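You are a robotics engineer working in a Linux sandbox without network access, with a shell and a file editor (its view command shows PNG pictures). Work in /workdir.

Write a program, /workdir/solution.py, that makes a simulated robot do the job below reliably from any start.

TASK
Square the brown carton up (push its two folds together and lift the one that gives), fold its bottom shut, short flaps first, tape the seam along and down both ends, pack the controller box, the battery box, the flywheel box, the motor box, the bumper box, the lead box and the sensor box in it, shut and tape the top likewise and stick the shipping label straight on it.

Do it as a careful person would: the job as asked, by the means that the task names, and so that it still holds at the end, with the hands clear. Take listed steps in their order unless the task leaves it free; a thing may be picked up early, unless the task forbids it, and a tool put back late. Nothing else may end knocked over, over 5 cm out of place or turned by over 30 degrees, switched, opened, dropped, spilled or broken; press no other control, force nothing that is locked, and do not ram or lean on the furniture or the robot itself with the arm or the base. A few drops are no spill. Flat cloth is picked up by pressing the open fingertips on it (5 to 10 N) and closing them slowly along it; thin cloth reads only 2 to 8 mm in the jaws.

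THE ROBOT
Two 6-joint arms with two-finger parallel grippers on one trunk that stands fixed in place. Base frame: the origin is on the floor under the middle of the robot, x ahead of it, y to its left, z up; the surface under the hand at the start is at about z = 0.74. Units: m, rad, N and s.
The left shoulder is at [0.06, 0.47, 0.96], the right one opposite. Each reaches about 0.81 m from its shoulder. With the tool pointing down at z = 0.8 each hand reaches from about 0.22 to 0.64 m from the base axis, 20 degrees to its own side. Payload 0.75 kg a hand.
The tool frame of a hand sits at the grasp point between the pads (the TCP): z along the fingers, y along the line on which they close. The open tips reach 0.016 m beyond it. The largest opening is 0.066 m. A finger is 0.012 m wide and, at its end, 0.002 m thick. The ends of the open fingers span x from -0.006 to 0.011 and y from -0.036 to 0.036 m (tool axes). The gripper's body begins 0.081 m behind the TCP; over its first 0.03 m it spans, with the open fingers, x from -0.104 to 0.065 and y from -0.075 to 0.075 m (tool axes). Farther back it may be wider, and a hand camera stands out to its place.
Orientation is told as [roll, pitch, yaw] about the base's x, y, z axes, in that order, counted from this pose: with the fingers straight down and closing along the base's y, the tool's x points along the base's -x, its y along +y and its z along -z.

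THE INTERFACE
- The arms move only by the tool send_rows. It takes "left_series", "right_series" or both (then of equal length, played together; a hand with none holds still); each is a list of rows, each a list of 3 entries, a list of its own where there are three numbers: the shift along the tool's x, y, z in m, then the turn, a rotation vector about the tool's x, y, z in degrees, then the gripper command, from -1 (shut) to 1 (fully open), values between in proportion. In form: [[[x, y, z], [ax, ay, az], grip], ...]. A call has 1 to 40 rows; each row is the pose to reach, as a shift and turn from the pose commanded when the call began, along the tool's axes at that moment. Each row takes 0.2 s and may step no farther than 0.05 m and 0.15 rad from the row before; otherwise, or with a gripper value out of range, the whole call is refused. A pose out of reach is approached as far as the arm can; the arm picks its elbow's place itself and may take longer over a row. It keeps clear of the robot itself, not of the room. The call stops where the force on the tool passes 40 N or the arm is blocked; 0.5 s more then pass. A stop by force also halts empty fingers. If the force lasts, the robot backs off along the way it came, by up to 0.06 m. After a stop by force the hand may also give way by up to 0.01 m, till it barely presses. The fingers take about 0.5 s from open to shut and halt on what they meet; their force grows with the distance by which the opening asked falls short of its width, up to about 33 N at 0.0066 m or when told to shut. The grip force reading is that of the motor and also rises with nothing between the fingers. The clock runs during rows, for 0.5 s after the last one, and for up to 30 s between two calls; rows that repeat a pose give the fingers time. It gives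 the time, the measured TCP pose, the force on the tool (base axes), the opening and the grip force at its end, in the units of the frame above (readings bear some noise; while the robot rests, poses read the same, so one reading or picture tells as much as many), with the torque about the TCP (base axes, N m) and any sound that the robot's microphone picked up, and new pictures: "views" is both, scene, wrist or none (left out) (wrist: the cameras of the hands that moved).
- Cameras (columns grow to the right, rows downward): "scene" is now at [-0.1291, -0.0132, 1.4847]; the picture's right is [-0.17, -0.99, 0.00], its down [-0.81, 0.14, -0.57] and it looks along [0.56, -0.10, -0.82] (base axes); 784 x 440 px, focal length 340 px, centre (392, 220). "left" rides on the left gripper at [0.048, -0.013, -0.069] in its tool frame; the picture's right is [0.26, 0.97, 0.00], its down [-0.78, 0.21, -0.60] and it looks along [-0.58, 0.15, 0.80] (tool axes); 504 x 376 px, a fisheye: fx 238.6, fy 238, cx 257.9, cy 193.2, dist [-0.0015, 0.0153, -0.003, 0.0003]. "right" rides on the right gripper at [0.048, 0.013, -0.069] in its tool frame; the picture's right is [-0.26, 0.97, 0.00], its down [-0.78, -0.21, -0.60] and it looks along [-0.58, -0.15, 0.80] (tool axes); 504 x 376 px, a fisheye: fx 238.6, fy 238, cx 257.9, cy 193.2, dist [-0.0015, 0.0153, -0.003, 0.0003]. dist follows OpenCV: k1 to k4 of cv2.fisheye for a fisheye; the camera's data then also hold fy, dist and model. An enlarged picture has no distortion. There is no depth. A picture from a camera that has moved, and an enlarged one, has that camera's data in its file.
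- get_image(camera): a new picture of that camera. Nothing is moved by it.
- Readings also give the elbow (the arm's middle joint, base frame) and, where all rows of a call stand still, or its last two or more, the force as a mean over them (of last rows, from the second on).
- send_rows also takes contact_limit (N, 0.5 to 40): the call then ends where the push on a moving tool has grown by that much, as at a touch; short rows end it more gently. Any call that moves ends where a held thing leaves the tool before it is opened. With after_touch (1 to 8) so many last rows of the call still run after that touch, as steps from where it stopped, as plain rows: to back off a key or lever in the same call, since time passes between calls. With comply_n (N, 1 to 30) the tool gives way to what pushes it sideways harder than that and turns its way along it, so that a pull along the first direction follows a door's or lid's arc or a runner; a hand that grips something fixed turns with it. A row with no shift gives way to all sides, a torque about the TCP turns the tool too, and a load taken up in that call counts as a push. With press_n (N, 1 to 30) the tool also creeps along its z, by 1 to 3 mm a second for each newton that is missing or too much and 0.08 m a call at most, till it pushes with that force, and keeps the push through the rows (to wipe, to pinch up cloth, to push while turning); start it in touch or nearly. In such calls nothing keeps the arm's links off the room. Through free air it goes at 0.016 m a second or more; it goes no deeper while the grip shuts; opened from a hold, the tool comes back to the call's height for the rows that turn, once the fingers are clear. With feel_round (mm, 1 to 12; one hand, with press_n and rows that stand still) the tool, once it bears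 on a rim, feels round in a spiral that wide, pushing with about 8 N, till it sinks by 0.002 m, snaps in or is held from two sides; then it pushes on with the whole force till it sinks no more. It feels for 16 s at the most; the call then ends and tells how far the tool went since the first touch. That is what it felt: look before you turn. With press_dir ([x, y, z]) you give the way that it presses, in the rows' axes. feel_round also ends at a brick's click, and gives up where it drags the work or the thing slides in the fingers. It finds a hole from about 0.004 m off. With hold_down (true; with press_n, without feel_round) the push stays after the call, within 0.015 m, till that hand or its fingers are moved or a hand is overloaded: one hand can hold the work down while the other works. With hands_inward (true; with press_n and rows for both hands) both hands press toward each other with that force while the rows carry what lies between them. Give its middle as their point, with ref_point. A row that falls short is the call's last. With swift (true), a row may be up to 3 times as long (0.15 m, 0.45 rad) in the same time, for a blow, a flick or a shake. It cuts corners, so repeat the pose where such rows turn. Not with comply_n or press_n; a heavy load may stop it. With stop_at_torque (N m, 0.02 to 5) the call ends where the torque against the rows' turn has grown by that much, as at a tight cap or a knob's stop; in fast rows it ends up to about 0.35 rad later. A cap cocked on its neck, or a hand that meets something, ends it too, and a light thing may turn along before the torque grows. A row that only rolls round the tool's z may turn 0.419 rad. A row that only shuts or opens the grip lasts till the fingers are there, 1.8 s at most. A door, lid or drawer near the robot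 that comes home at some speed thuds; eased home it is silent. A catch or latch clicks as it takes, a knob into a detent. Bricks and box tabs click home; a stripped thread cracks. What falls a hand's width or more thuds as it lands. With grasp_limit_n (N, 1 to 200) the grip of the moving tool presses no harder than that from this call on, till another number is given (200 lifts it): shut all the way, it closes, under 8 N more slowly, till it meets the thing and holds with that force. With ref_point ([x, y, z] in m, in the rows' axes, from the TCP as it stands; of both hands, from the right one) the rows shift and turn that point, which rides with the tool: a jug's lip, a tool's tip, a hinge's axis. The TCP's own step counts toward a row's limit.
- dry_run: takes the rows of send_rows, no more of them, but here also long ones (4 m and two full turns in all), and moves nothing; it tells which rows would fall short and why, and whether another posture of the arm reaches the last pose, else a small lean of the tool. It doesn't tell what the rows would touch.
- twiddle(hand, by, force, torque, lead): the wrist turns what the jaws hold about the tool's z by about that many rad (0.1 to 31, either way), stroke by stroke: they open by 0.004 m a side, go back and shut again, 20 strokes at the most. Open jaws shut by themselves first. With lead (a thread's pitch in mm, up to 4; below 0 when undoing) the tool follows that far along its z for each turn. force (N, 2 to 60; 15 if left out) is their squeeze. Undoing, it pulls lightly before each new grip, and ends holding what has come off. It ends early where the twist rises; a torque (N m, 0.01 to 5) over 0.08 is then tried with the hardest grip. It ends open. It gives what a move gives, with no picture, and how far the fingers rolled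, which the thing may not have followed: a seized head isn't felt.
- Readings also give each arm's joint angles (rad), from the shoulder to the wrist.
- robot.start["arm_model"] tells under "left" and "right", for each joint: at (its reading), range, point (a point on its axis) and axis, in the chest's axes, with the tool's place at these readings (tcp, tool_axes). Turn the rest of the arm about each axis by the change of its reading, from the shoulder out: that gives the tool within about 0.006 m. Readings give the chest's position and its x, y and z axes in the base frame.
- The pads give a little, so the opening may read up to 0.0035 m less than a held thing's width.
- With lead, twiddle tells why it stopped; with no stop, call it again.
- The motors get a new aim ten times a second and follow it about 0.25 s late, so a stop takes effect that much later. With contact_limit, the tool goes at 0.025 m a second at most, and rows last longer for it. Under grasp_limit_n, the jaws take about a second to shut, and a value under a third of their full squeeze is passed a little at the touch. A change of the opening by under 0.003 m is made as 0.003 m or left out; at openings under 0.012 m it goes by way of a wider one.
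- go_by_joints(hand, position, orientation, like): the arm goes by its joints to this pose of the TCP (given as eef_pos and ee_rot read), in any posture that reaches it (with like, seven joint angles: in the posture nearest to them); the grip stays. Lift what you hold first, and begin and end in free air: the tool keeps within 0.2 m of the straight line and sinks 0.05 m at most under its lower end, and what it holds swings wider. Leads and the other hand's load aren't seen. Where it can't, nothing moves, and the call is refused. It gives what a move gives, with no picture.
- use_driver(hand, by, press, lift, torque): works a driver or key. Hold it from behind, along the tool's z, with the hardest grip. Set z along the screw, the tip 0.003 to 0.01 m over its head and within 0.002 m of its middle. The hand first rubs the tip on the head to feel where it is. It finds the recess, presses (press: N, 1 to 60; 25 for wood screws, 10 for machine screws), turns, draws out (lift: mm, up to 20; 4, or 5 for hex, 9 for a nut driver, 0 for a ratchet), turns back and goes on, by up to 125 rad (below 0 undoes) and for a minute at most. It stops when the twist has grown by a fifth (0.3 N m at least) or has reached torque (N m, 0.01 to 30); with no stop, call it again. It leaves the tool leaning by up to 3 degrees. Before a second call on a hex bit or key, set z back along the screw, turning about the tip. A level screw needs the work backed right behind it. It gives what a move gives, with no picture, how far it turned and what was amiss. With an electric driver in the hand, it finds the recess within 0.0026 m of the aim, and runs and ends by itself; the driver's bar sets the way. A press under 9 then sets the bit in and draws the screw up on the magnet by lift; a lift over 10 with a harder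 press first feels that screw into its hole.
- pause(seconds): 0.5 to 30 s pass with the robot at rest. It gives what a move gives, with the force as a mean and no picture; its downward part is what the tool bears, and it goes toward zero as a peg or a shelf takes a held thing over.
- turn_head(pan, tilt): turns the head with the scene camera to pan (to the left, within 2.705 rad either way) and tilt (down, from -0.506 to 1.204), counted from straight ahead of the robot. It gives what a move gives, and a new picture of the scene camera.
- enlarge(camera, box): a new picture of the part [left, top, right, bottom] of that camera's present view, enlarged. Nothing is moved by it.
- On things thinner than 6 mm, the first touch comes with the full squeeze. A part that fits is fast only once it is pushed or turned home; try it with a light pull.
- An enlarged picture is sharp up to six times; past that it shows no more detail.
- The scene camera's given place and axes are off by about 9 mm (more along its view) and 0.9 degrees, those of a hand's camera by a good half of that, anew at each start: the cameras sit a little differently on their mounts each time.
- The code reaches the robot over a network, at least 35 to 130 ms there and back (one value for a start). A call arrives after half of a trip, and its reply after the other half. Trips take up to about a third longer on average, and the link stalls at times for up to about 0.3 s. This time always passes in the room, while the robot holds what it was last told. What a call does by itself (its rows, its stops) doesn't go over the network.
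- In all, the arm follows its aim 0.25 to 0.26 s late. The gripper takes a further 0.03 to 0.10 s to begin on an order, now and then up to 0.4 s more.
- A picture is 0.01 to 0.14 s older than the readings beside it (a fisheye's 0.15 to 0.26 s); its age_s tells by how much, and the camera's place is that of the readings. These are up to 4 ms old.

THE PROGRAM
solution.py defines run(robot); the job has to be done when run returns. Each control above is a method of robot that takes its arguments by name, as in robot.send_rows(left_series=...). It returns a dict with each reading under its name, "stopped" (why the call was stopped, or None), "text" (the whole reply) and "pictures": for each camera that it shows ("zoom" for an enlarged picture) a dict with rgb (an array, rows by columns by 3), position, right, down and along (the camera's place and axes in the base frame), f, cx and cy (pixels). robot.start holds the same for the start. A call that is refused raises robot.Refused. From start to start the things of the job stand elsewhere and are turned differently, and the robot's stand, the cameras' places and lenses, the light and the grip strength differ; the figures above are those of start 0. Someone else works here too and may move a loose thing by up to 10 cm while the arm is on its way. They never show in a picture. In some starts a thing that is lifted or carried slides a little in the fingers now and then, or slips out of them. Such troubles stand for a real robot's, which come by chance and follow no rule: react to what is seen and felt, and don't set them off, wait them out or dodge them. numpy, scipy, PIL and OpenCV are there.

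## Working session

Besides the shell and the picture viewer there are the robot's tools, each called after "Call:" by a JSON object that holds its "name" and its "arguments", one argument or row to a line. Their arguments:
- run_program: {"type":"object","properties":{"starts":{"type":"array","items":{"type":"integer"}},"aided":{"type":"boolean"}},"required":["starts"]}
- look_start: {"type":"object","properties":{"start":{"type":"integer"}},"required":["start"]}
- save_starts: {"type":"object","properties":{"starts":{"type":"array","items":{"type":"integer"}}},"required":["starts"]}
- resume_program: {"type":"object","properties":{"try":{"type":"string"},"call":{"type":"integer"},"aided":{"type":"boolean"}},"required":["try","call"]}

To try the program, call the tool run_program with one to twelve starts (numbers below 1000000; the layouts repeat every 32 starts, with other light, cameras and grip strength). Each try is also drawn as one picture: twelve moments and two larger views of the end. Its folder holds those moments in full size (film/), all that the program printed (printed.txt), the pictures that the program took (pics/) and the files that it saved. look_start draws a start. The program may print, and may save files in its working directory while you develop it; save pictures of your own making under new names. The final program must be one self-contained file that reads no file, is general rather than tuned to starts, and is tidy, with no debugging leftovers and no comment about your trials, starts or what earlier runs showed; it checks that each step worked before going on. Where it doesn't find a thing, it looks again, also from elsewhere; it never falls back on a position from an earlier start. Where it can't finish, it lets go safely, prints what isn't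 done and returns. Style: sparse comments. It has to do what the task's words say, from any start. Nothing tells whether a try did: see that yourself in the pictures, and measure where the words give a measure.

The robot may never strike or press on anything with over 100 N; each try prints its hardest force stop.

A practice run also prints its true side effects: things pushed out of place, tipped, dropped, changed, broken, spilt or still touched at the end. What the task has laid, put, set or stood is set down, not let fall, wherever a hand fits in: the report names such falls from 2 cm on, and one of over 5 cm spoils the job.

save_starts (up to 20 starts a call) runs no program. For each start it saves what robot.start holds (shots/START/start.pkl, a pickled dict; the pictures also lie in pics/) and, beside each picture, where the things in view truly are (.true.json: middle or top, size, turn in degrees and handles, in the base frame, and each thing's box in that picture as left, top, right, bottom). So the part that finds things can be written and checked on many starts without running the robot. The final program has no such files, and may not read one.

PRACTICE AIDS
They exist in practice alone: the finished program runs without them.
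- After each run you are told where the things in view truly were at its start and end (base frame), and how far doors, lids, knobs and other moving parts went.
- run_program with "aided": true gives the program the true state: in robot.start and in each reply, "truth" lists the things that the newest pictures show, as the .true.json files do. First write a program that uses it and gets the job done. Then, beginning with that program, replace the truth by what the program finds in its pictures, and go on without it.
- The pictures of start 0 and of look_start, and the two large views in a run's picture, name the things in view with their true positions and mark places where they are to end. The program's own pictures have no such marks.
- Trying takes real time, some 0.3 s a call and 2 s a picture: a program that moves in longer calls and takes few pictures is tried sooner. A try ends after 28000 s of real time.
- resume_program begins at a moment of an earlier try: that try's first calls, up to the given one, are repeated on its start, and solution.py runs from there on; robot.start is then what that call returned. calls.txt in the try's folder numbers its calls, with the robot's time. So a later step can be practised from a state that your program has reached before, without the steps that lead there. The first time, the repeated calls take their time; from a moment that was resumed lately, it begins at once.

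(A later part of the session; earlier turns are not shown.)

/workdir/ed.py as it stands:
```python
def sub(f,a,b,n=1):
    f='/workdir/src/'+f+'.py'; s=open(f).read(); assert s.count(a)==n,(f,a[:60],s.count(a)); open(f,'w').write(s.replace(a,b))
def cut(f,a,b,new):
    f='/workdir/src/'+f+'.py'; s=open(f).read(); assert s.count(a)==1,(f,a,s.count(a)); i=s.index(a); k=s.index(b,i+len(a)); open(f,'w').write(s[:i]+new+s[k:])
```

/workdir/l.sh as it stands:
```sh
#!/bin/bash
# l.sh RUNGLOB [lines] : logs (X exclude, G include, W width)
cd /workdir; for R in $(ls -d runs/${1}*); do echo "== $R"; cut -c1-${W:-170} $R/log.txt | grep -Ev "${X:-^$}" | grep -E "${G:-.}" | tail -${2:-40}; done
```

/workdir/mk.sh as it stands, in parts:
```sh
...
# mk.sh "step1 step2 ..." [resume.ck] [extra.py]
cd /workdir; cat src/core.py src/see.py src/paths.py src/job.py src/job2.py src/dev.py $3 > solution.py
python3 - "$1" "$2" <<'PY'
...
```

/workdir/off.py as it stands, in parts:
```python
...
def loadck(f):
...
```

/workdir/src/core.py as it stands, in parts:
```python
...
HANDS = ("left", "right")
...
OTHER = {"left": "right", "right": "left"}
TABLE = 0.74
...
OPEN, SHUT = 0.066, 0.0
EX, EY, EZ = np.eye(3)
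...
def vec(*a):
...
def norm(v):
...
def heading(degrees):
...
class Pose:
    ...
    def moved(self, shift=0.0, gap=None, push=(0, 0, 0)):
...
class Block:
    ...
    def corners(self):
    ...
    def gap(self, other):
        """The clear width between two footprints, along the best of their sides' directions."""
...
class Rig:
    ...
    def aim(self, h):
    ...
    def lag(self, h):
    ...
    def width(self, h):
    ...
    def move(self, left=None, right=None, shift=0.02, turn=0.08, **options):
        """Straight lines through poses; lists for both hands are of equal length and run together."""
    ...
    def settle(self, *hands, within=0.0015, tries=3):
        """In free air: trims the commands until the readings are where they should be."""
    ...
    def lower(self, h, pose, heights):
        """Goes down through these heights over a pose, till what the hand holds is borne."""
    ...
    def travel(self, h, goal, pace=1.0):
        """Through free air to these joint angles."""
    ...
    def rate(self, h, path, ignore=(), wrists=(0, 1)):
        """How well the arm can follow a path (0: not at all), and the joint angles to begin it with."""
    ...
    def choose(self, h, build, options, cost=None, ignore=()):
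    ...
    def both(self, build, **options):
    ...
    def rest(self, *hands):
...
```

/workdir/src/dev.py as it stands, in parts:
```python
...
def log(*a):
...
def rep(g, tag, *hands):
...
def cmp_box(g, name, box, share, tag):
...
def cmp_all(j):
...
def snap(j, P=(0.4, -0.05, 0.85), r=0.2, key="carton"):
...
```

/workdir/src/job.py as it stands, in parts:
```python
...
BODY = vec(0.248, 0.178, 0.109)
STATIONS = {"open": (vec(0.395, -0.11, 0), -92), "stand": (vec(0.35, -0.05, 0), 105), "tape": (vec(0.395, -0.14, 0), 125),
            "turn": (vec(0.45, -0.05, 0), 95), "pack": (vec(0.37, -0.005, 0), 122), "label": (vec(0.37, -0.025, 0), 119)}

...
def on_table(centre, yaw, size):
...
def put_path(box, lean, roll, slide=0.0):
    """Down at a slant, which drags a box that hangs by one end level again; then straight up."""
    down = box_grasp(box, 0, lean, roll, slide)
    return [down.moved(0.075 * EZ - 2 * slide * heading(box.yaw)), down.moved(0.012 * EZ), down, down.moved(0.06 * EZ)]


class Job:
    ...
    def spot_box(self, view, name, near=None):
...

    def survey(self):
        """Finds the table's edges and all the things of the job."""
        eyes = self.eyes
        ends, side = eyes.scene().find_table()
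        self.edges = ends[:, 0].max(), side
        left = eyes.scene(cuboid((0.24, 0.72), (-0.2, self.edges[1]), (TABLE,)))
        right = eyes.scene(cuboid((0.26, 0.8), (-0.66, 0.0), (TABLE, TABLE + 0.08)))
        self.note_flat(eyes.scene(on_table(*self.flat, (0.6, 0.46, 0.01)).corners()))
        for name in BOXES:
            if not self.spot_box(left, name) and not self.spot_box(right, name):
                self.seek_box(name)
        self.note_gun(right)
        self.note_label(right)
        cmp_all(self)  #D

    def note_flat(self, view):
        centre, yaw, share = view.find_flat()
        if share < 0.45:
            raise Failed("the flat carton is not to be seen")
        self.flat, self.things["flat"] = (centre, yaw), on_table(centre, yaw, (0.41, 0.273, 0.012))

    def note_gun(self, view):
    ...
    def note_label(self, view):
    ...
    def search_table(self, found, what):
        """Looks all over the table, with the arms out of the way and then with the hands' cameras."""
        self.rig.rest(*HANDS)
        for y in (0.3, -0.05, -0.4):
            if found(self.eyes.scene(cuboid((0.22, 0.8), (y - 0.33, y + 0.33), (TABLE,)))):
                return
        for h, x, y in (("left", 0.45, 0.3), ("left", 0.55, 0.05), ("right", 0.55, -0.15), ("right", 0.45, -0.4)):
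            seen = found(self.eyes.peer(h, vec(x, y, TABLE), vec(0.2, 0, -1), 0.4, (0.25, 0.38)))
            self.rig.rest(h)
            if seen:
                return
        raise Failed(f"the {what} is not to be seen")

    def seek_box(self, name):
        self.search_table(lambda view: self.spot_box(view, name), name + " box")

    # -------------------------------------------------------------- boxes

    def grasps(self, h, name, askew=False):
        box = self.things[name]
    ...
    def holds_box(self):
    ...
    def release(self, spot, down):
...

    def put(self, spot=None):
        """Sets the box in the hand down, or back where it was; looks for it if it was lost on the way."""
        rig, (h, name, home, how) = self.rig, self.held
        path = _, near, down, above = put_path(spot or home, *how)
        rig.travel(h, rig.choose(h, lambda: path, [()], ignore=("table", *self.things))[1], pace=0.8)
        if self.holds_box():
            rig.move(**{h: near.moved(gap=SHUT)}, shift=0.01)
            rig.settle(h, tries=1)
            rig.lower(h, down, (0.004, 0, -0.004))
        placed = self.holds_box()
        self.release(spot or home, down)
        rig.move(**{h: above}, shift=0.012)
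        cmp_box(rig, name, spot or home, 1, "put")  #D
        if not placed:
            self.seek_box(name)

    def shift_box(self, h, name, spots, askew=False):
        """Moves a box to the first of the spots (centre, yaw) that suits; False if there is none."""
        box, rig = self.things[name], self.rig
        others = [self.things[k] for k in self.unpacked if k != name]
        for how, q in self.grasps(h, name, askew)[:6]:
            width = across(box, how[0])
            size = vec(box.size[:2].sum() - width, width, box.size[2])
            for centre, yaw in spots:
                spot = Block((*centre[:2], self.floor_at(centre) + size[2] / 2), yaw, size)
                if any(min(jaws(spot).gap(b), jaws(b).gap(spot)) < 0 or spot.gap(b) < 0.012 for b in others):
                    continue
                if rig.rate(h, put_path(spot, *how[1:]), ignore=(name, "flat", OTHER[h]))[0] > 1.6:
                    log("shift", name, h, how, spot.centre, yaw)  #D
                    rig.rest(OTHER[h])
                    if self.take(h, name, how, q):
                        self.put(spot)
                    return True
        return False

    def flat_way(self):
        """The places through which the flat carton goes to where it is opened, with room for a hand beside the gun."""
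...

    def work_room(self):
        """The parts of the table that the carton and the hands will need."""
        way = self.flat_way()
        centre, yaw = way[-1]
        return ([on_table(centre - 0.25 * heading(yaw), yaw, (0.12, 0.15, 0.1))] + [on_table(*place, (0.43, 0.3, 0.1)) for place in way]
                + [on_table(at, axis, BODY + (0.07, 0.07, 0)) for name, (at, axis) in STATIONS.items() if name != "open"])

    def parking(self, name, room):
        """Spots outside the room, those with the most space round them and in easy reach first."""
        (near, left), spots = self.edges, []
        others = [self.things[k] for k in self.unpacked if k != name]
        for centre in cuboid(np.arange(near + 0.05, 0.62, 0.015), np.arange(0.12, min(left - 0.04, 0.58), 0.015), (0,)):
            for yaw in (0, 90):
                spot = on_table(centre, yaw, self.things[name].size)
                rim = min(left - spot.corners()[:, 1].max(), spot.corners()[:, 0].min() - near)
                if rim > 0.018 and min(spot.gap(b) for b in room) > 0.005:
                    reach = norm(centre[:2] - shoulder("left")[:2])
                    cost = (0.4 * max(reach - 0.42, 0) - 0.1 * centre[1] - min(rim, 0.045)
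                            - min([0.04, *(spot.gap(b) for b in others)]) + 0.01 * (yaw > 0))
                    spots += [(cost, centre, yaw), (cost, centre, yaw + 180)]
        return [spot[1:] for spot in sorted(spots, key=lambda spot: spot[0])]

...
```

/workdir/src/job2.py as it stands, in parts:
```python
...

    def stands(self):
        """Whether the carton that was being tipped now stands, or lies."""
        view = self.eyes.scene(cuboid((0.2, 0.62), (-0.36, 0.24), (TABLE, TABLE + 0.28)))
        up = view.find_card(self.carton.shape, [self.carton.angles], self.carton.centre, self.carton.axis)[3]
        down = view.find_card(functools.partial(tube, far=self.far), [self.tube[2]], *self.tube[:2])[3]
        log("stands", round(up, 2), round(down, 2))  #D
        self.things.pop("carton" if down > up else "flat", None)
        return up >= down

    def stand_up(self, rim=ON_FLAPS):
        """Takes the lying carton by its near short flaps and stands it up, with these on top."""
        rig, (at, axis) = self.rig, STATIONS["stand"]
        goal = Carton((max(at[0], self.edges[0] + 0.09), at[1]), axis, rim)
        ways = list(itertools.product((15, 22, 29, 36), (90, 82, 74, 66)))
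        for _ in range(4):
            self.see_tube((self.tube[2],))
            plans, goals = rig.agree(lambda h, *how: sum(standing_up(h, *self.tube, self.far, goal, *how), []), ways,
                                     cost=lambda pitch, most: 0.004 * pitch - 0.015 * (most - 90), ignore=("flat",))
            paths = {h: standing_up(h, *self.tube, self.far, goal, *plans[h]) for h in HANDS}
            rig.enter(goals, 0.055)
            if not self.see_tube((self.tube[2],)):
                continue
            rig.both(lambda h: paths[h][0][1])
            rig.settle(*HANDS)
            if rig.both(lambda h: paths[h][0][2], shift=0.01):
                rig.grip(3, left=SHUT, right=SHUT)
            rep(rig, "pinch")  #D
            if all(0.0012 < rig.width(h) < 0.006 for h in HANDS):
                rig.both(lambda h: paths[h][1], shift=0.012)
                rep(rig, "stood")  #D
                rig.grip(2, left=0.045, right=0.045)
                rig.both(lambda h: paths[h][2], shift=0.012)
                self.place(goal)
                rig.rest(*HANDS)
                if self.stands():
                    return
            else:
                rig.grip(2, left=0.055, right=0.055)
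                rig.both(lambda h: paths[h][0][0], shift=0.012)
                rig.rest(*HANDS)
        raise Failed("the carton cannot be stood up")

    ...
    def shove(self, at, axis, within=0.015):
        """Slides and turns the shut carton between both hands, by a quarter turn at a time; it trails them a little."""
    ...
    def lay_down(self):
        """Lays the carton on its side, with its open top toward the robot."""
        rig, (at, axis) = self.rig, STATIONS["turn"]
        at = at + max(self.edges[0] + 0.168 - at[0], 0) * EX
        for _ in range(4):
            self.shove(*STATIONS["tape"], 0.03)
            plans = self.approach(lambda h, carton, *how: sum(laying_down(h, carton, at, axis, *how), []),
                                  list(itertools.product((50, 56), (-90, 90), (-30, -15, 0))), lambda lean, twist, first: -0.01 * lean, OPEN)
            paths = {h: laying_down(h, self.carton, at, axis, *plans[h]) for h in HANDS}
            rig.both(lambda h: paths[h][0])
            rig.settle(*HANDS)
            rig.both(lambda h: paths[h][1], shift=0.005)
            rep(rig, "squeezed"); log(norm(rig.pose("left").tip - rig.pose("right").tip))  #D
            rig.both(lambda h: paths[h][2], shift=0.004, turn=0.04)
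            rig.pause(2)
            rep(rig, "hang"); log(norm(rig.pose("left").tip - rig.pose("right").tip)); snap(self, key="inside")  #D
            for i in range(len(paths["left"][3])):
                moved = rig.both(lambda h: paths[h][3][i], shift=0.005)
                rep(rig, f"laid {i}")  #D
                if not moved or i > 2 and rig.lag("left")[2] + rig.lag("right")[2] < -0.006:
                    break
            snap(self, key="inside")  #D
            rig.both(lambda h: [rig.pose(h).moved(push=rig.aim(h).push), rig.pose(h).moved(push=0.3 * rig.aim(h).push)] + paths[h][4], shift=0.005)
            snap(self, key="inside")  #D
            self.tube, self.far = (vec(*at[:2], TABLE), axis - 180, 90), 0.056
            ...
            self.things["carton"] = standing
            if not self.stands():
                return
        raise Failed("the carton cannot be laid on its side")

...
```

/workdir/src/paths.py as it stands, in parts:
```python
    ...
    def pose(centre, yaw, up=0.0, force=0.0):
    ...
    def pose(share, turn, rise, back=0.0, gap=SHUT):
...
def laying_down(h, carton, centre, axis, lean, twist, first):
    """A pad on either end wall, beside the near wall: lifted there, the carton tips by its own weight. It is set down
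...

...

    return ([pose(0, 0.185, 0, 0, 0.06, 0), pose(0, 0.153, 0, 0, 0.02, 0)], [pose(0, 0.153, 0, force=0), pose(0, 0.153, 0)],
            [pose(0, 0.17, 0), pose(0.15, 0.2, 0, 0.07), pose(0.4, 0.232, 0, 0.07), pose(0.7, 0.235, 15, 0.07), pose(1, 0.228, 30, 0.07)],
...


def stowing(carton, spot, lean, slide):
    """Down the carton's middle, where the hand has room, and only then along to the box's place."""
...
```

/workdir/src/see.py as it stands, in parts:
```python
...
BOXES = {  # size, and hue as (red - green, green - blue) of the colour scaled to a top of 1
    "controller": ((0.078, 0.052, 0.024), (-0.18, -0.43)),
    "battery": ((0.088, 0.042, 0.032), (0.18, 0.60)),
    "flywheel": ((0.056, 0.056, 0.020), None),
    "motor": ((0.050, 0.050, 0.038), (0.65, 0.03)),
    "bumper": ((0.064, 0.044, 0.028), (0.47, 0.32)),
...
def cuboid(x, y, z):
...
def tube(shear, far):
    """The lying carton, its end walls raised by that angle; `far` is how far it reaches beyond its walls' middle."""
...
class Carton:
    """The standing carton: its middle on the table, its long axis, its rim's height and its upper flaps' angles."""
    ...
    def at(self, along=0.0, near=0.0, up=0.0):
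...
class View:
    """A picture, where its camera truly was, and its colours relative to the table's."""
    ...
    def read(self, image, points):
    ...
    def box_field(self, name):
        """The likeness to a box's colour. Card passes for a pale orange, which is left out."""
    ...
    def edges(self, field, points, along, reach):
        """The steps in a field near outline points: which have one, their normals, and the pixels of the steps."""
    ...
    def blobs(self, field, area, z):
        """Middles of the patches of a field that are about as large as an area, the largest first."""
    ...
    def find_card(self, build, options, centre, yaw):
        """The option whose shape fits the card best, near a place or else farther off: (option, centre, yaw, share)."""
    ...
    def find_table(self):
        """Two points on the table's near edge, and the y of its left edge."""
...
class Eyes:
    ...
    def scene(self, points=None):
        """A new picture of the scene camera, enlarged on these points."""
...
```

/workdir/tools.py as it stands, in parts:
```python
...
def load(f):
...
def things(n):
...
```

View /workdir/pics/m.png

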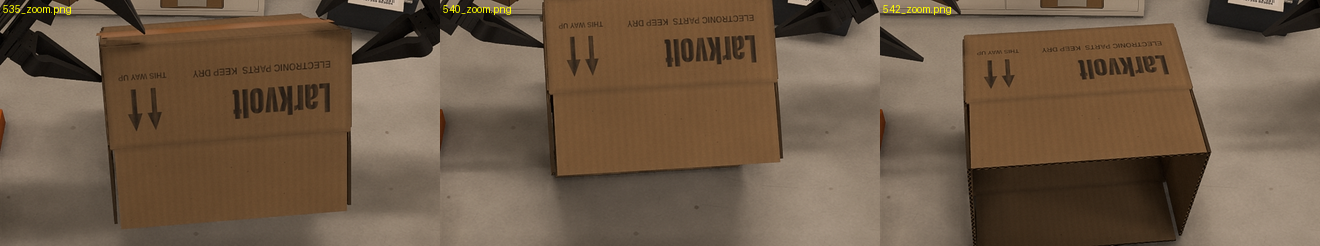

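```bash
cd /workdir && python3 - <<'E'
from ed import *
cut('paths','    return ([pose(0, 0.185, 0, 0, 0.06, 0)','def stowing(','''    return ([pose(0, 0.192, 0, 0, 0.06, 0), pose(0, 0.161, 0, 0, 0.02, 0)], [pose(0, 0.161, 0, force=0), pose(0, 0.161, 0)],
            [pose(0, 0.178, 0), pose(0.15, 0.207, 0, 0.06), pose(0.4, 0.238, 5, 0.06), pose(0.7, 0.24, 25, 0.06), pose(1, 0.228, 45, 0.06)],
            [pose(1, 0.203, 52, 0.045), pose(1, 0.184, 58, 0.022)] + [pose(1, k, 58) for k in np.arange(0.167, 0.14, -0.005)],
            [pose(1, 0.162, 58, 0, 0.025, 0), pose(1, 0.19, 50, 0, 0.06, 0)])


''')
sub('job2','itertools.product((50, 56), (-90, 90), (-30, -15, 0))','itertools.product((50, 56), (-90, 90), (-45, -35, -25, -15))')
sub('job2','if not moved or i > 2 and','if not moved or i > 1 and')
sub('job2','self.edges[0] + 0.168 - at[0]','self.edges[0] + 0.172 - at[0]')
sub('job','"turn": (vec(0.45, -0.05, 0), 95)','"turn": (vec(0.455, -0.05, 0), 95)')
E
cat > t1.py <<'E'
exec(open('off.py').read())
j=loadck(f'runs/105_start4/tape_bottom2.ck'); g=j.rig; c0=j.carton
for x,d in ((.455,(0,0,0)),(.468,(.03,0,0)),(.468,(0,.03,9)),(.455,(-.02,-.02,-9))):
  c=Carton(STATIONS['tape'][0]+vec(*d[:2],0),125+d[2],c0.rim)
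  for h in HANDS: print(x,d,h,sorted(((round(g.rate(h,sum(laying_down(h,c,vec(x,-.05,0),95,*o),[]),('carton',OTHER[h]))[0],2),o) for o in itertools.product((50, 56), (-90, 90), (-45,-35,-25, -15))),reverse=True)[:3])
E
python3 t1.py | sed 's/np.float64//g'; ./mk.sh "$(cat ALL | sed 's/ pack.*//')" runs/105_start4/tape_bottom2.ck
```

```text
0.455 (0, 0, 0) left [((1.85), (50, 90, -15)), ((1.84), (50, -90, -15)), ((1.82), (50, -90, -25))]
0.455 (0, 0, 0) right [((1.88), (56, 90, -15)), ((1.88), (56, 90, -25)), ((1.88), (56, 90, -35))]
0.468 (0.03, 0, 0) left [((1.85), (50, 90, -15)), ((1.84), (50, -90, -15)), ((1.83), (50, -90, -25))]
0.468 (0.03, 0, 0) right [((1.88), (56, 90, -25)), ((1.88), (56, 90, -35)), ((1.88), (56, 90, -45))]
0.468 (0, 0.03, 9) left [((1.86), (50, 90, -15)), ((1.83), (50, -90, -25)), ((1.81), (50, -90, -35))]
0.468 (0, 0.03, 9) right [((1.88), (56, 90, -25)), ((1.88), (56, 90, -35)), ((1.88), (56, 90, -45))]
0.455 (-0.02, -0.02, -9) left [((1.83), (50, 90, -15)), ((1.82), (50, -90, -15)), ((1.82), (50, -90, -25))]
0.455 (-0.02, -0.02, -9) right [((1.89), (56, 90, -15)), ((1.89), (50, 90, -15)), ((1.89), (50, 90, -25))]
resume 105_start4 at call 467
```

Call:
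{"name": "resume_program", "arguments": {
  "try": "105_start4",
  "call": 467
}}

```text
start 4: the program ran to its end; ended at 1125 s after 46 calls; force stops 0; side effects: none; picture: runs/107_start4/film.png
truly, at the start (base frame, m): controller box middle [0.466, 0.359, 0.752], turned -38.0 degrees; brown carton inside top [0.353, -0.086, 0.828], turned -99.0 degrees; battery box middle [0.438, 0.121, 0.756], turned 152.0 degrees; flywheel box middle [0.603, -0.037, 0.75], turned 142.0 degrees; motor box middle [0.294, 0.127, 0.759], turned -130.0 degrees; bumper box middle [0.623, 0.192, 0.754], turned -89.0 degrees; lead box middle [0.578, 0.109, 0.753], turned -19.0 degrees; sensor box middle [0.404, 0.208, 0.751], turned -10.0 degrees; shipping label middle [0.696, -0.303, 0.815], turned -105.0 degrees; brown carton left bottom flap middle [0.314, -0.044, 0.749], turned to 0.0 degrees (shut 90.0, open 0.0); brown carton front bottom flap middle [0.305, -0.079, 0.742], turned to 0.0 degrees (shut 90.0, open 0.0); brown carton left wall middle [0.403, -0.059, 0.749], turned to 2.0 degrees (shut 90.0, open 0.0); brown carton back bottom flap middle [0.278, -0.246, 0.752], turned to 0.0 degrees (shut 90.0, open 0.0); brown carton back wall middle [0.37, -0.261, 0.752], turned to 178.0 degrees (shut 90.0, open 0.0); brown carton left top flap middle [0.492, -0.073, 0.749], turned to 0.0 degrees (shut 90.0, open 0.0); brown carton front top flap middle [0.49, -0.108, 0.742], turned to 0.0 degrees (shut 90.0, open 0.0)
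truly, at the end (base frame, m): brown carton middle [0.26, -0.065, 0.792], turned 103.0 degrees; controller box middle [0.466, 0.359, 0.752], turned -38.0 degrees; battery box middle [0.343, 0.241, 0.756], turned 1.0 degrees; flywheel box middle [0.558, 0.42, 0.75], turned 91.0 degrees; motor box middle [0.331, 0.331, 0.759], turned -180.0 degrees; bumper box middle [0.462, 0.241, 0.754], turned 179.0 degrees; lead box middle [0.407, 0.435, 0.753], turned -179.0 degrees; sensor box middle [0.328, 0.421, 0.751], turned -90.0 degrees; shipping label middle [0.696, -0.303, 0.815], turned -105.0 degrees; red tape gun middle [0.451, -0.478, 0.769], turned 11.0 degrees; brown carton left top flap middle [0.373, -0.167, 0.882], turned to -0.9 degrees (shut 90.0, open 0.0)
truly, parts that move: brown carton left bottom flap turns from 90 (shut) to 0 (open) degrees: 0 at the start, 0 to 93.8 on the way, 90.3 at the end; brown carton front bottom flap turns from 90 (shut) to 0 (open) degrees: 0 at the start, 0 to 90.4 on the way, 90.3 at the end; brown carton left wall turns from 90 (shut) to 0 (open) degrees: 2 at the start, 2 to 92.1 on the way, 92 at the end; brown carton back bottom flap turns from 90 (shut) to 0 (open) degrees: 0 at the start, 0 to 90.3 on the way, 90.2 at the end; brown carton back wall turns from 90 (shut) to 0 (open) degrees: 178 at the start, 87.9 to 178 on the way, 88 at the end; brown carton left top flap turns from 90 (shut) to 0 (open) degrees: 0 at the start, -0.9 to 0.6 on the way, -0.9 at the end; brown carton front top flap turns from 90 (shut) to 0 (open) degrees: 0 at the start, 0 to 1.2 on the way, 1.2 at the end; brown carton right wall turns from 90 (shut) to 0 (open) degrees: 92.1 at the start, 92 to 92.1 on the way, 92 at the end
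```

```bash
cd /workdir && G='agree|laid|stands|CK|FAIL|STOP' W=100 ./l.sh 107 26
```

```text
== runs/107_start4
agree 2.38 {'left': (50, 90, -15), 'right': (56, 90, -15)}
laid 0 #483 t=1054 l tip[0.422 0.049 0.978] e[ 5. -1. 15.] r[-1. -2.  0.] F[-2. 22.  8.] w66.1
laid 0 #483 t=1054 r tip[ 0.437 -0.158  0.978] e[ 2. -0. 13.] r[ 1. -1. -0.] F[ -1. -21.  11.] w66.1
laid 1 #484 t=1056 l tip[0.44  0.049 0.947] e[-1. -3.  4.] r[-0. -1. -1.] F[-6. 21.  1.] w66.1
laid 1 #484 t=1056 r tip[ 0.46  -0.156  0.945] e[-0. -1.  1.] r[-1. -0.  0.] F[ -5. -20.  -1.] w66.1
laid 2 #485 t=1058 l tip[0.461 0.052 0.927] e[-2. -2.  2.] r[-0. -1. -1.] F[-6. 22. -0.] w66.1
laid 2 #485 t=1058 r tip[ 0.481 -0.153  0.928] e[-2.  0.  1.] r[-1. -0.  0.] F[ -4. -20.   0.] w66.1
laid 3 #486 t=1058 l tip[0.461 0.052 0.922] e[-2. -2.  2.] r[-0. -1. -1.] F[-3. 17.  1.] w66.1
laid 3 #486 t=1058 r tip[ 0.482 -0.153  0.924] e[-1.  1.  2.] r[-0. -0.  0.] F[ -1. -17.   0.] w66.1
laid 4 #487 t=1060 l tip[0.463 0.052 0.919] e[-0. -2.  3.] r[-0. -1. -1.] F[ 2. 18.  4.] w66.1
laid 4 #487 t=1060 r tip[ 0.482 -0.154  0.918] e[-1. -0.  1.] r[-0. -0.  0.] F[  2. -19.   1.] w66.1
laid 5 #488 t=1061 l tip[0.463 0.052 0.917] e[ 0. -2.  7.] r[-0. -1. -1.] F[ 1. 18.  5.] w66.1
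laid 5 #488 t=1061 r tip[ 0.482 -0.154  0.913] e[-1. -1.  1.] r[-0. -0.  0.] F[  2. -18.   3.] w66.1
stands 0.76 0.82
CK lay_down #494 t=1077
agree 1.8 {'left': (15, 90), 'right': (15, 90)}
stands 0.83 0.61
CK turn_upright #513 t=1124
```

```bash
cd /workdir && sed -n '/CK survey/,/FAIL/p' runs/105_start2/log.txt | cut -c1-120 | grep -v "near \[" | tail -22; grep -B5 -A3 "#179" runs/105_start6/log.txt | cut -c1-130
```

```text
shift lead left (0, 30, 0) [0.375 0.36  0.753] 0
   grasp lead left (0, 30, 0) finger-truth y 3 box [1. 2. 0.] lag [-3.  0. -3.] w -1.0
   #126 send_rows STOP stopped in row 1 (left hand): the force on the tool passed its limit at 44 N (the readings are fr
   lowered 4 [ -5.   1. -19.]
   see lead put [ -2.  12. -28.] yaw 1 share 1.00
   see bumper far [-0. -6.  8.] yaw 0 share 0.48
   see bumper far [  71. -788.    8.] yaw -18 share 0.27
   see bumper far [-0. -6.  8.] yaw 0 share 0.48
   see bumper far [  72. -738.    0.] yaw 9 share 0.17
   see bumper none 0.0 False
   see bumper far [  75. -786.    0.] yaw 26 share 0.36
   see bumper far [16. -6. 18.] yaw -0 share 0.67
survey con[5. 0.]2 bat[5. 0.]-1 fly[5. 2.]1 mot[5. 0.]2 bum[16. -6.]-0 lea[25. 15.]-0 sen[ 5. -1.]-0 gun[12.  4.]3 label
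shift bumper left (195, -10, 0) [0.37  0.    0.783] 0
   see bumper far [-0. -6.  8.] yaw 0 share 0.48
   see bumper far [  70. -732.    0.] yaw -0 share 0.26
   see bumper far [  73. -793.    8.] yaw -13 share 0.26
   see bumper far [ 175. -841.    0.] yaw -34 share 0.39
   see bumper far [  63. -753.    8.] yaw -7 share 0.35
   see bumper far [ 5. 13.  0.] yaw -2 share 0.40
   see bumper none 0.0 False
FAIL #166 clear:1515><genexpr>:1515>shift_box:1462>take:1401>seek_box:1369>search_table:1366 Failed('the bumper box is n
   carton [ 0.396 -0.042] 103 (0, 0, 0, 0) share 0.82 err [10. -3.] -2 tilt None bw91 lw89 rw89
   carton [ 0.396 -0.042] 103 (0, 0, 0, 0) share 0.82 err [10. -3.] -2 tilt None bw91 lw89 rw89
   carton [ 0.396 -0.042] 103 (0, 0, 0, 0) share 0.82 err [10. -3.] -2 tilt None bw91 lw89 rw89
agree 1.88 {'left': (0,), 'right': (0,)}
   carton [ 0.396 -0.042] 103 (0, 0, 0, 0) share 0.79 err [10. -3.] -2 tilt None bw91 lw89 rw89
   #179 send_rows STOP stopped in row 36 (left hand): the force on the tool passed its limit at 41 N (the readings are from after 
creased #179 t=422 l tip[0.389 0.033 0.924] e[0. 0. 0.] r[0. 0. 0.] F[ 1. -1.  4.] w0.0
creased #179 t=422 r tip[ 0.412 -0.126  0.871] e[0. 0. 0.] r[0. 0. 0.] F[-1.  1.  1.] w0.0
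   T back b=1; front b=0; left b=94; right b=146
   gun share 1.00 (array([12., -1.]), 1)
station [ 0.417 -0.14   0.74 ] 125.0
```

```bash
cd /workdir && cat > t1.py <<'E'
exec(open('off.py').read())
import glob
j=loadck('runs/105_start2/survey.ck'); print(j.rig.robot.n)
for f in sorted(glob.glob('runs/105_start2/pics/*.png'))[19:32]:
    p=load(f); k=f.split('_')[-1][:-4]; v=View(p,white=j.eyes.white.get(k,j.eyes.white['scene']))
    print(f.split('/')[-1],[np.round(b[:2],2) for b in v.blobs(v.box_field('bumper'),.0028,TABLE+.02)[:1]],end='; ')
E
python3 t1.py; echo; sed -n '/CK survey/,/#126/p' runs/105_start2/log.txt | grep -E "^shift|put" | cut -c1-90; sed -n 100,127p runs/105_start2/calls.txt | awk '{printf "%s:%s:%s ",$1,$2,substr($4,1,4)}'
```

```text
65
068_right.png [array([0.49, 0.3 ])]; 072_right.png [array([ 0.43, -0.41])]; 075_right.png [array([ 0.47, -0.47])]; 080_zoom.png [array([ 0.47, -0.39])]; 082_scene.png [array([ 0.48, -0.41])]; 083_zoom.png [array([0.47, 0.33])]; 084_zoom.png [array([ 0.48, -0.41])]; 085_zoom.png [array([ 0.48, -0.41])]; 088_left.png [array([0.46, 0.32])]; 107_left.png [array([ 0.49, -0.6 ])]; 125_left.png [array([ 0.51, -0.49])]; 145_left.png [array([ 0.81, -0.08])]; 164_scene.png [array([ 0.48, -0.42])]; 
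shift sensor left (0, 0, 0) [0.33  0.435 0.751] 0
   see sensor put [ 1. -2.  0.] yaw 0 share 1.00
shift controller left (0, 20, 0) [0.435 0.435 0.752] 180
   see controller put [-1. -1.  0.] yaw 0 share 1.00
shift motor left (90, 0, 0) [0.42  0.24  0.759] 0
   see motor put [2. 1. 0.] yaw 0 share 1.00
shift lead left (0, 30, 0) [0.375 0.36  0.753] 0
100:232.9:send 101:234.6:send 102:235.3:send 103:236.1:send 104:236.9:send 105:238.5:send 106:239.9:send 107:241.4:send 108:249.2:send 109:251.2:send 110:252.0:send 111:253.2:send 112:254.2:send 113:255.0:send 114:255.9:send 115:257.7:send 116:258.9:send 117:265.9:send 118:266.7:send 119:268.3:send 120:269.7:send 121:271.1:send 122:272.7:send 123:279.5:send 124:281.9:send 125:283.8:send 126:284.9:send 127:286.5:send 
```

```bash
cd /workdir && python3 - <<'E'
from ed import *
cut('job','    def survey(self):','    def note_flat(','''    def see_boxes(self):
        """Looks at the boxes on the table; gives the names of those that are not to be seen where they were."""
        self.rig.rest(*HANDS)
        views = [self.eyes.scene(cuboid((0.24, 0.72), ys, (TABLE,))) for ys in ((-0.2, self.edges[1]), (-0.66, 0.0))]
        before = {k: self.things[k].centre if k in self.things else EZ for k in self.unpacked if not (self.held and k == self.held[1])}
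        return [k for k in before if not any(self.spot_box(view, k) for view in views) or norm(self.things[k].centre - before[k]) > 0.015]

    def survey(self):
        """Finds the table's edges and all the things of the job."""
        eyes = self.eyes
        ends, side = eyes.scene().find_table()
        self.edges = ends[:, 0].max(), side
        self.note_flat(eyes.scene(on_table(*self.flat, (0.6, 0.46, 0.01)).corners()))
        right = eyes.scene(cuboid((0.26, 0.8), (-0.66, 0.0), (TABLE, TABLE + 0.08)))
        self.note_gun(right)
        self.note_label(right)
        for name in self.see_boxes():
            if name not in self.things:
                self.seek_box(name)
        cmp_all(self)  #D

''')
sub('job','''    def seek_box(self, name):
        self.search_table(lambda view: self.spot_box(view, name), name + " box")
''','''    def seek_box(self, name):
        self.things.pop(name, None)
        self.see_boxes()
        if name not in self.things:
            self.search_table(lambda view: self.spot_box(view, name), name + " box")
''')
cut('job','    def put(self, spot=None):','    def shift_box(','''    def put(self, spot=None):
        """Sets the box in the hand down, or back where it was if something is in the way; looks for it if it was lost."""
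        rig, (h, name, home, how) = self.rig, self.held
        path = start, down, above = put_path(spot or home, *how)
        rig.travel(h, rig.choose(h, lambda: path, [()], ignore=("table", *self.things))[1], pace=0.8)
        rig.settle(h, tries=1)
        for share in (0.6, 0.48, 0.36, 0.24, 0.12):
            if self.holds_box():
                rig.move(**{h: down.moved(share * (start.p - down.p), SHUT)}, shift=0.006)
            if spot and self.holds_box() and rig.pose(h).p[2] - down.p[2] > max(0.075 * share + 0.009, 0.016):
                log("   put blocked", share, rig.lag(h))  #D
                rig.move(**{h: start.moved(gap=SHUT)}, shift=0.01)
                self.put()
                self.see_boxes()
                return
        if self.holds_box():
            rig.lower(h, down, (0.004, 0, -0.004))
        placed = self.holds_box()
        self.release(spot or home, down)
        rig.move(**{h: above}, shift=0.012)
        cmp_box(rig, name, spot or home, 1, "put")  #D
        if not placed:
            self.seek_box(name)

''')
sub('job','down.moved(0.012 * EZ), down, down.moved(0.06 * EZ)]','down, down.moved(0.06 * EZ)]')
cut('job','''    def work_room(self):''','    def parking(','''    def work_room(self):
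        """The parts of the table that the carton and the hands will need."""
        room = [on_table(at, axis, BODY + (0.07, 0.07, 0)) for name, (at, axis) in STATIONS.items() if name != "open"]
        if self.carton:
            return room
        way = self.flat_way()
        centre, yaw = way[-1]
        return room + [on_table(centre - 0.25 * heading(yaw), yaw, (0.12, 0.15, 0.1))] + [on_table(*place, (0.43, 0.3, 0.1)) for place in way]

''')
s=open('src/job.py').read()
s+='''
    def keep_clear(self):
        """Moves boxes aside that have got into the standing carton's way."""
        self.see_boxes()
        room = self.work_room()
        for name in self.unpacked:
            if min(self.things[name].gap(b) for b in room) < -0.02:
                self.shift_box("left", name, self.parking(name, room))
        self.rig.rest("left")
'''
open('src/job.py','w').write(s)
sub('job','''                self.rig.rest(*HANDS)
                before = {k: self.things[k].centre for k in BOXES}
                self.survey()
                if all(norm(self.things[k].centre - before[k]) < 0.015 for k in BOXES):
                    return
                continue''','''                self.rig.rest(*HANDS)
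                before = {k: b.centre for k, b in self.things.items()}
                self.survey()
                if all(norm(self.things[k].centre - before[k]) < 0.015 for k in before):
                    return
                continue''')
sub('job2','''        for _ in range(4):
            self.shove(*STATIONS["tape"], 0.03)
''','''        for _ in range(4):
            self.keep_clear()
            self.shove(*STATIONS["tape"], 0.03)
''')
sub('job2','''            snap(self, key="inside")  #D
            rig.both(lambda h: [rig.pose(h).moved(push=rig.aim(h).push), rig.pose(h).moved(push=0.3 * rig.aim(h).push)] + paths[h][4], shift=0.005)
            snap(self, key="inside")  #D
''','''            tips = [rig.pose(h).tip for h in HANDS]
            laid = norm(tips[0] - tips[1]) > 0.195 and max(tips[0][2], tips[1][2]) < TABLE + 0.195
            rig.both(lambda h: [rig.pose(h).moved(push=k * rig.aim(h).push) for k in (1, 0.6, 0.3)] + paths[h][4], shift=0.005)
''')
sub('job2','''            if not self.stands():
                return''','''            if not self.stands(False if laid else None):
                return''')
cut('job2','    def stands(self):','    def stand_up(','''    def stands(self, felt):
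        """Whether the carton that was being tipped now stands; it is looked at unless the hands have felt that."""
        if felt is None:
            view = self.eyes.scene(cuboid((0.2, 0.62), (-0.36, 0.24), (TABLE, TABLE + 0.28)))
            up = view.find_card(self.carton.shape, [self.carton.angles], self.carton.centre, self.carton.axis)[3]
            down = view.find_card(functools.partial(tube, far=self.far), [self.tube[2]], *self.tube[:2])[3]
            log("stands", round(up, 2), round(down, 2))  #D
            felt = up >= down
        self.things.pop("flat" if felt else "carton", None)
        return felt

''')
sub('job2','''                rep(rig, "stood")  #D
''','''                rep(rig, "stood")  #D
                stood = all(0.0012 < rig.width(h) < 0.006 and norm(rig.lag(h)) < 0.02 for h in HANDS)
''')
sub('job2','if self.stands():','if self.stands(stood or None):')
sub('job2','''            rep(rig, "hang"); log(norm(rig.pose("left").tip - rig.pose("right").tip)); snap(self, key="inside")  #D
''','')
sub('job2','''                rep(rig, f"laid {i}")  #D
''','')
sub('job2','''            tips = [rig''','''            rep(rig, f"laid {i}")  #D
            tips = [rig''')
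E
grep -n "seek_box" src/*.py | cut -c1-140; ./mk.sh "$(cat ALL)"
```

```text
src/job.py:124:                self.seek_box(name)
src/job.py:161:    def seek_box(self, name):
src/job.py:197:            self.seek_box(name)
src/job.py:210:            self.seek_box(name)
src/job.py:250:            self.seek_box(name)
src/job2.py:608:            self.seek_box(name)
```

```bash
cd /workdir; ls; wc -l src/*.py solution.py; cat ALL; grep -n "def \|^class " src/job.py src/job2.py
```

```text
ALL
ed.py
exp
fake.py
l.sh
mk.sh
mont.py
off.py
old
pics
plan1.py
runs
shots
show.sh
solution.py
src
start0
t1.py
t2.py
t3.py
tools.py
x1.py
   126 src/base0.py
   534 src/core.py
   133 src/dev.py
   333 src/job.py
   828 src/job2.py
   232 src/paths.py
   449 src/see.py
  2511 solution.py
  5146 total
calibrate survey clear square stand_up tape_bottom1 turn_round1 tape_bottom2 lay_down turn_upright pack tape_top1 turn_round2 tape_top2 stick_label
src/job.py:14:def on_table(centre, yaw, size):
src/job.py:18:def across(box, turn):
src/job.py:23:def span(box, turn, roll):
src/job.py:29:def box_grasp(box, turn, lean, roll=0, slide=0.0):
src/job.py:39:def jaws(box):
src/job.py:43:def pick_path(box, *how):
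src/job.py:48:def put_path(box, lean, roll, slide=0.0):
src/job.py:54:class Job:
src/job.py:55:    def __init__(self, robot):
src/job.py:66:    def calibrate(self):
src/job.py:94:    def floor_at(self, point):
src/job.py:97:    def spot_box(self, view, name, near=None):
src/job.py:106:    def see_boxes(self):
src/job.py:113:    def survey(self):
src/job.py:127:    def note_flat(self, view):
src/job.py:133:    def note_gun(self, view):
src/job.py:141:    def note_label(self, view):
src/job.py:148:    def search_table(self, found, what):
src/job.py:161:    def seek_box(self, name):
src/job.py:169:    def grasps(self, h, name, askew=False):
src/job.py:177:    def packing_grasps(self, name, box):
src/job.py:185:    def holds(self, h, box, how):
src/job.py:188:    def take(self, h, name, how, q):
src/job.py:218:    def holds_box(self):
src/job.py:222:    def release(self, spot, down):
src/job.py:228:    def put(self, spot=None):
src/job.py:252:    def shift_box(self, h, name, spots, askew=False):
src/job.py:271:    def flat_way(self):
src/job.py:281:    def work_room(self):
src/job.py:290:    def parking(self, name, room):
src/job.py:305:    def clear(self):
src/job.py:326:    def keep_clear(self):
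src/job2.py:4:    def see_tube(self, shears):
src/job2.py:19:    def slide_flat(self):
src/job2.py:40:    def touch_table(self, poses):
src/job2.py:55:    def open_flat(self, fold, u, force):
src/job2.py:68:    def square(self):
src/job2.py:82:            def path(h, slide):
src/job2.py:109:    def see_carton(self, *states):
src/job2.py:120:    def see_flaps(self):
src/job2.py:126:    def place(self, carton):
src/job2.py:130:    def stands(self, felt):
src/job2.py:141:    def stand_up(self, rim=ON_FLAPS):
src/job2.py:175:    def drag(self, at, axis, within=0.012):
src/job2.py:204:    def shove(self, at, axis, within=0.015):
src/job2.py:231:    def approach(self, build, own, cost=None, gap=SHUT):
src/job2.py:241:    def crease_short_flaps(self, most):
src/job2.py:245:        def path(h, carton, steep):
src/job2.py:259:    def turn_flaps(self, plans, first, last):
src/job2.py:270:    def let_go(self):
src/job2.py:277:    def fold_long_flaps(self):
src/job2.py:281:        def path(h, carton, *how):
src/job2.py:290:    def hold_shut(self, plans):
src/job2.py:306:    def close_bottom(self):
src/job2.py:318:    def see_gun(self):
src/job2.py:327:    def rate_stroke(self, carton, slant):
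src/job2.py:331:    def can_tape(self, carton, score=1.5):
src/job2.py:340:    def taping_station(self):
src/job2.py:354:    def holds_gun(self):
src/job2.py:357:    def gun_ways(self):
src/job2.py:361:    def take_gun(self):
src/job2.py:391:    def hand_is_empty(self, h):
src/job2.py:396:    def put_gun(self):
src/job2.py:421:    def roll(self, along, up, tilt, inward=0.0, down=0.0):
src/job2.py:433:    def roll_strip(self, force):
src/job2.py:462:    def see_seam(self):
src/job2.py:474:    def taped(self, depth):
src/job2.py:485:    def hold_taped(self):
src/job2.py:499:    def tape_half(self, shut):
src/job2.py:526:    def tape_bottom(self):
src/job2.py:529:    def tape_top(self):
src/job2.py:532:    def turn_round(self):
src/job2.py:539:    def lay_down(self):
src/job2.py:572:    def turn_upright(self):
src/job2.py:575:    def stow(self):
src/job2.py:612:    def lies_in_carton(self, name):
src/job2.py:617:    def pack_box(self, name):
src/job2.py:627:    def pack(self):
src/job2.py:634:    def restage(self, name):
src/job2.py:641:    def fold_top(self):
src/job2.py:645:        def first(h, carton):
src/job2.py:648:        def path(h, carton, *how):
src/job2.py:667:    def close_top(self):
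src/job2.py:677:    def see_label(self):
src/job2.py:685:    def label_ways(self, steepest):
src/job2.py:689:    def peel_label(self):
src/job2.py:714:    def sight_label(self, profile):
src/job2.py:720:    def bring_label(self, roll):
src/job2.py:737:    def lay_label(self, pitch, roll):
src/job2.py:755:    def dab(self, along, gap=0.034):
src/job2.py:760:    def stick_label(self):
src/job2.py:789:    def stand_clear(self):
src/job2.py:793:        def leave(h):
src/job2.py:815:def run(robot):
```

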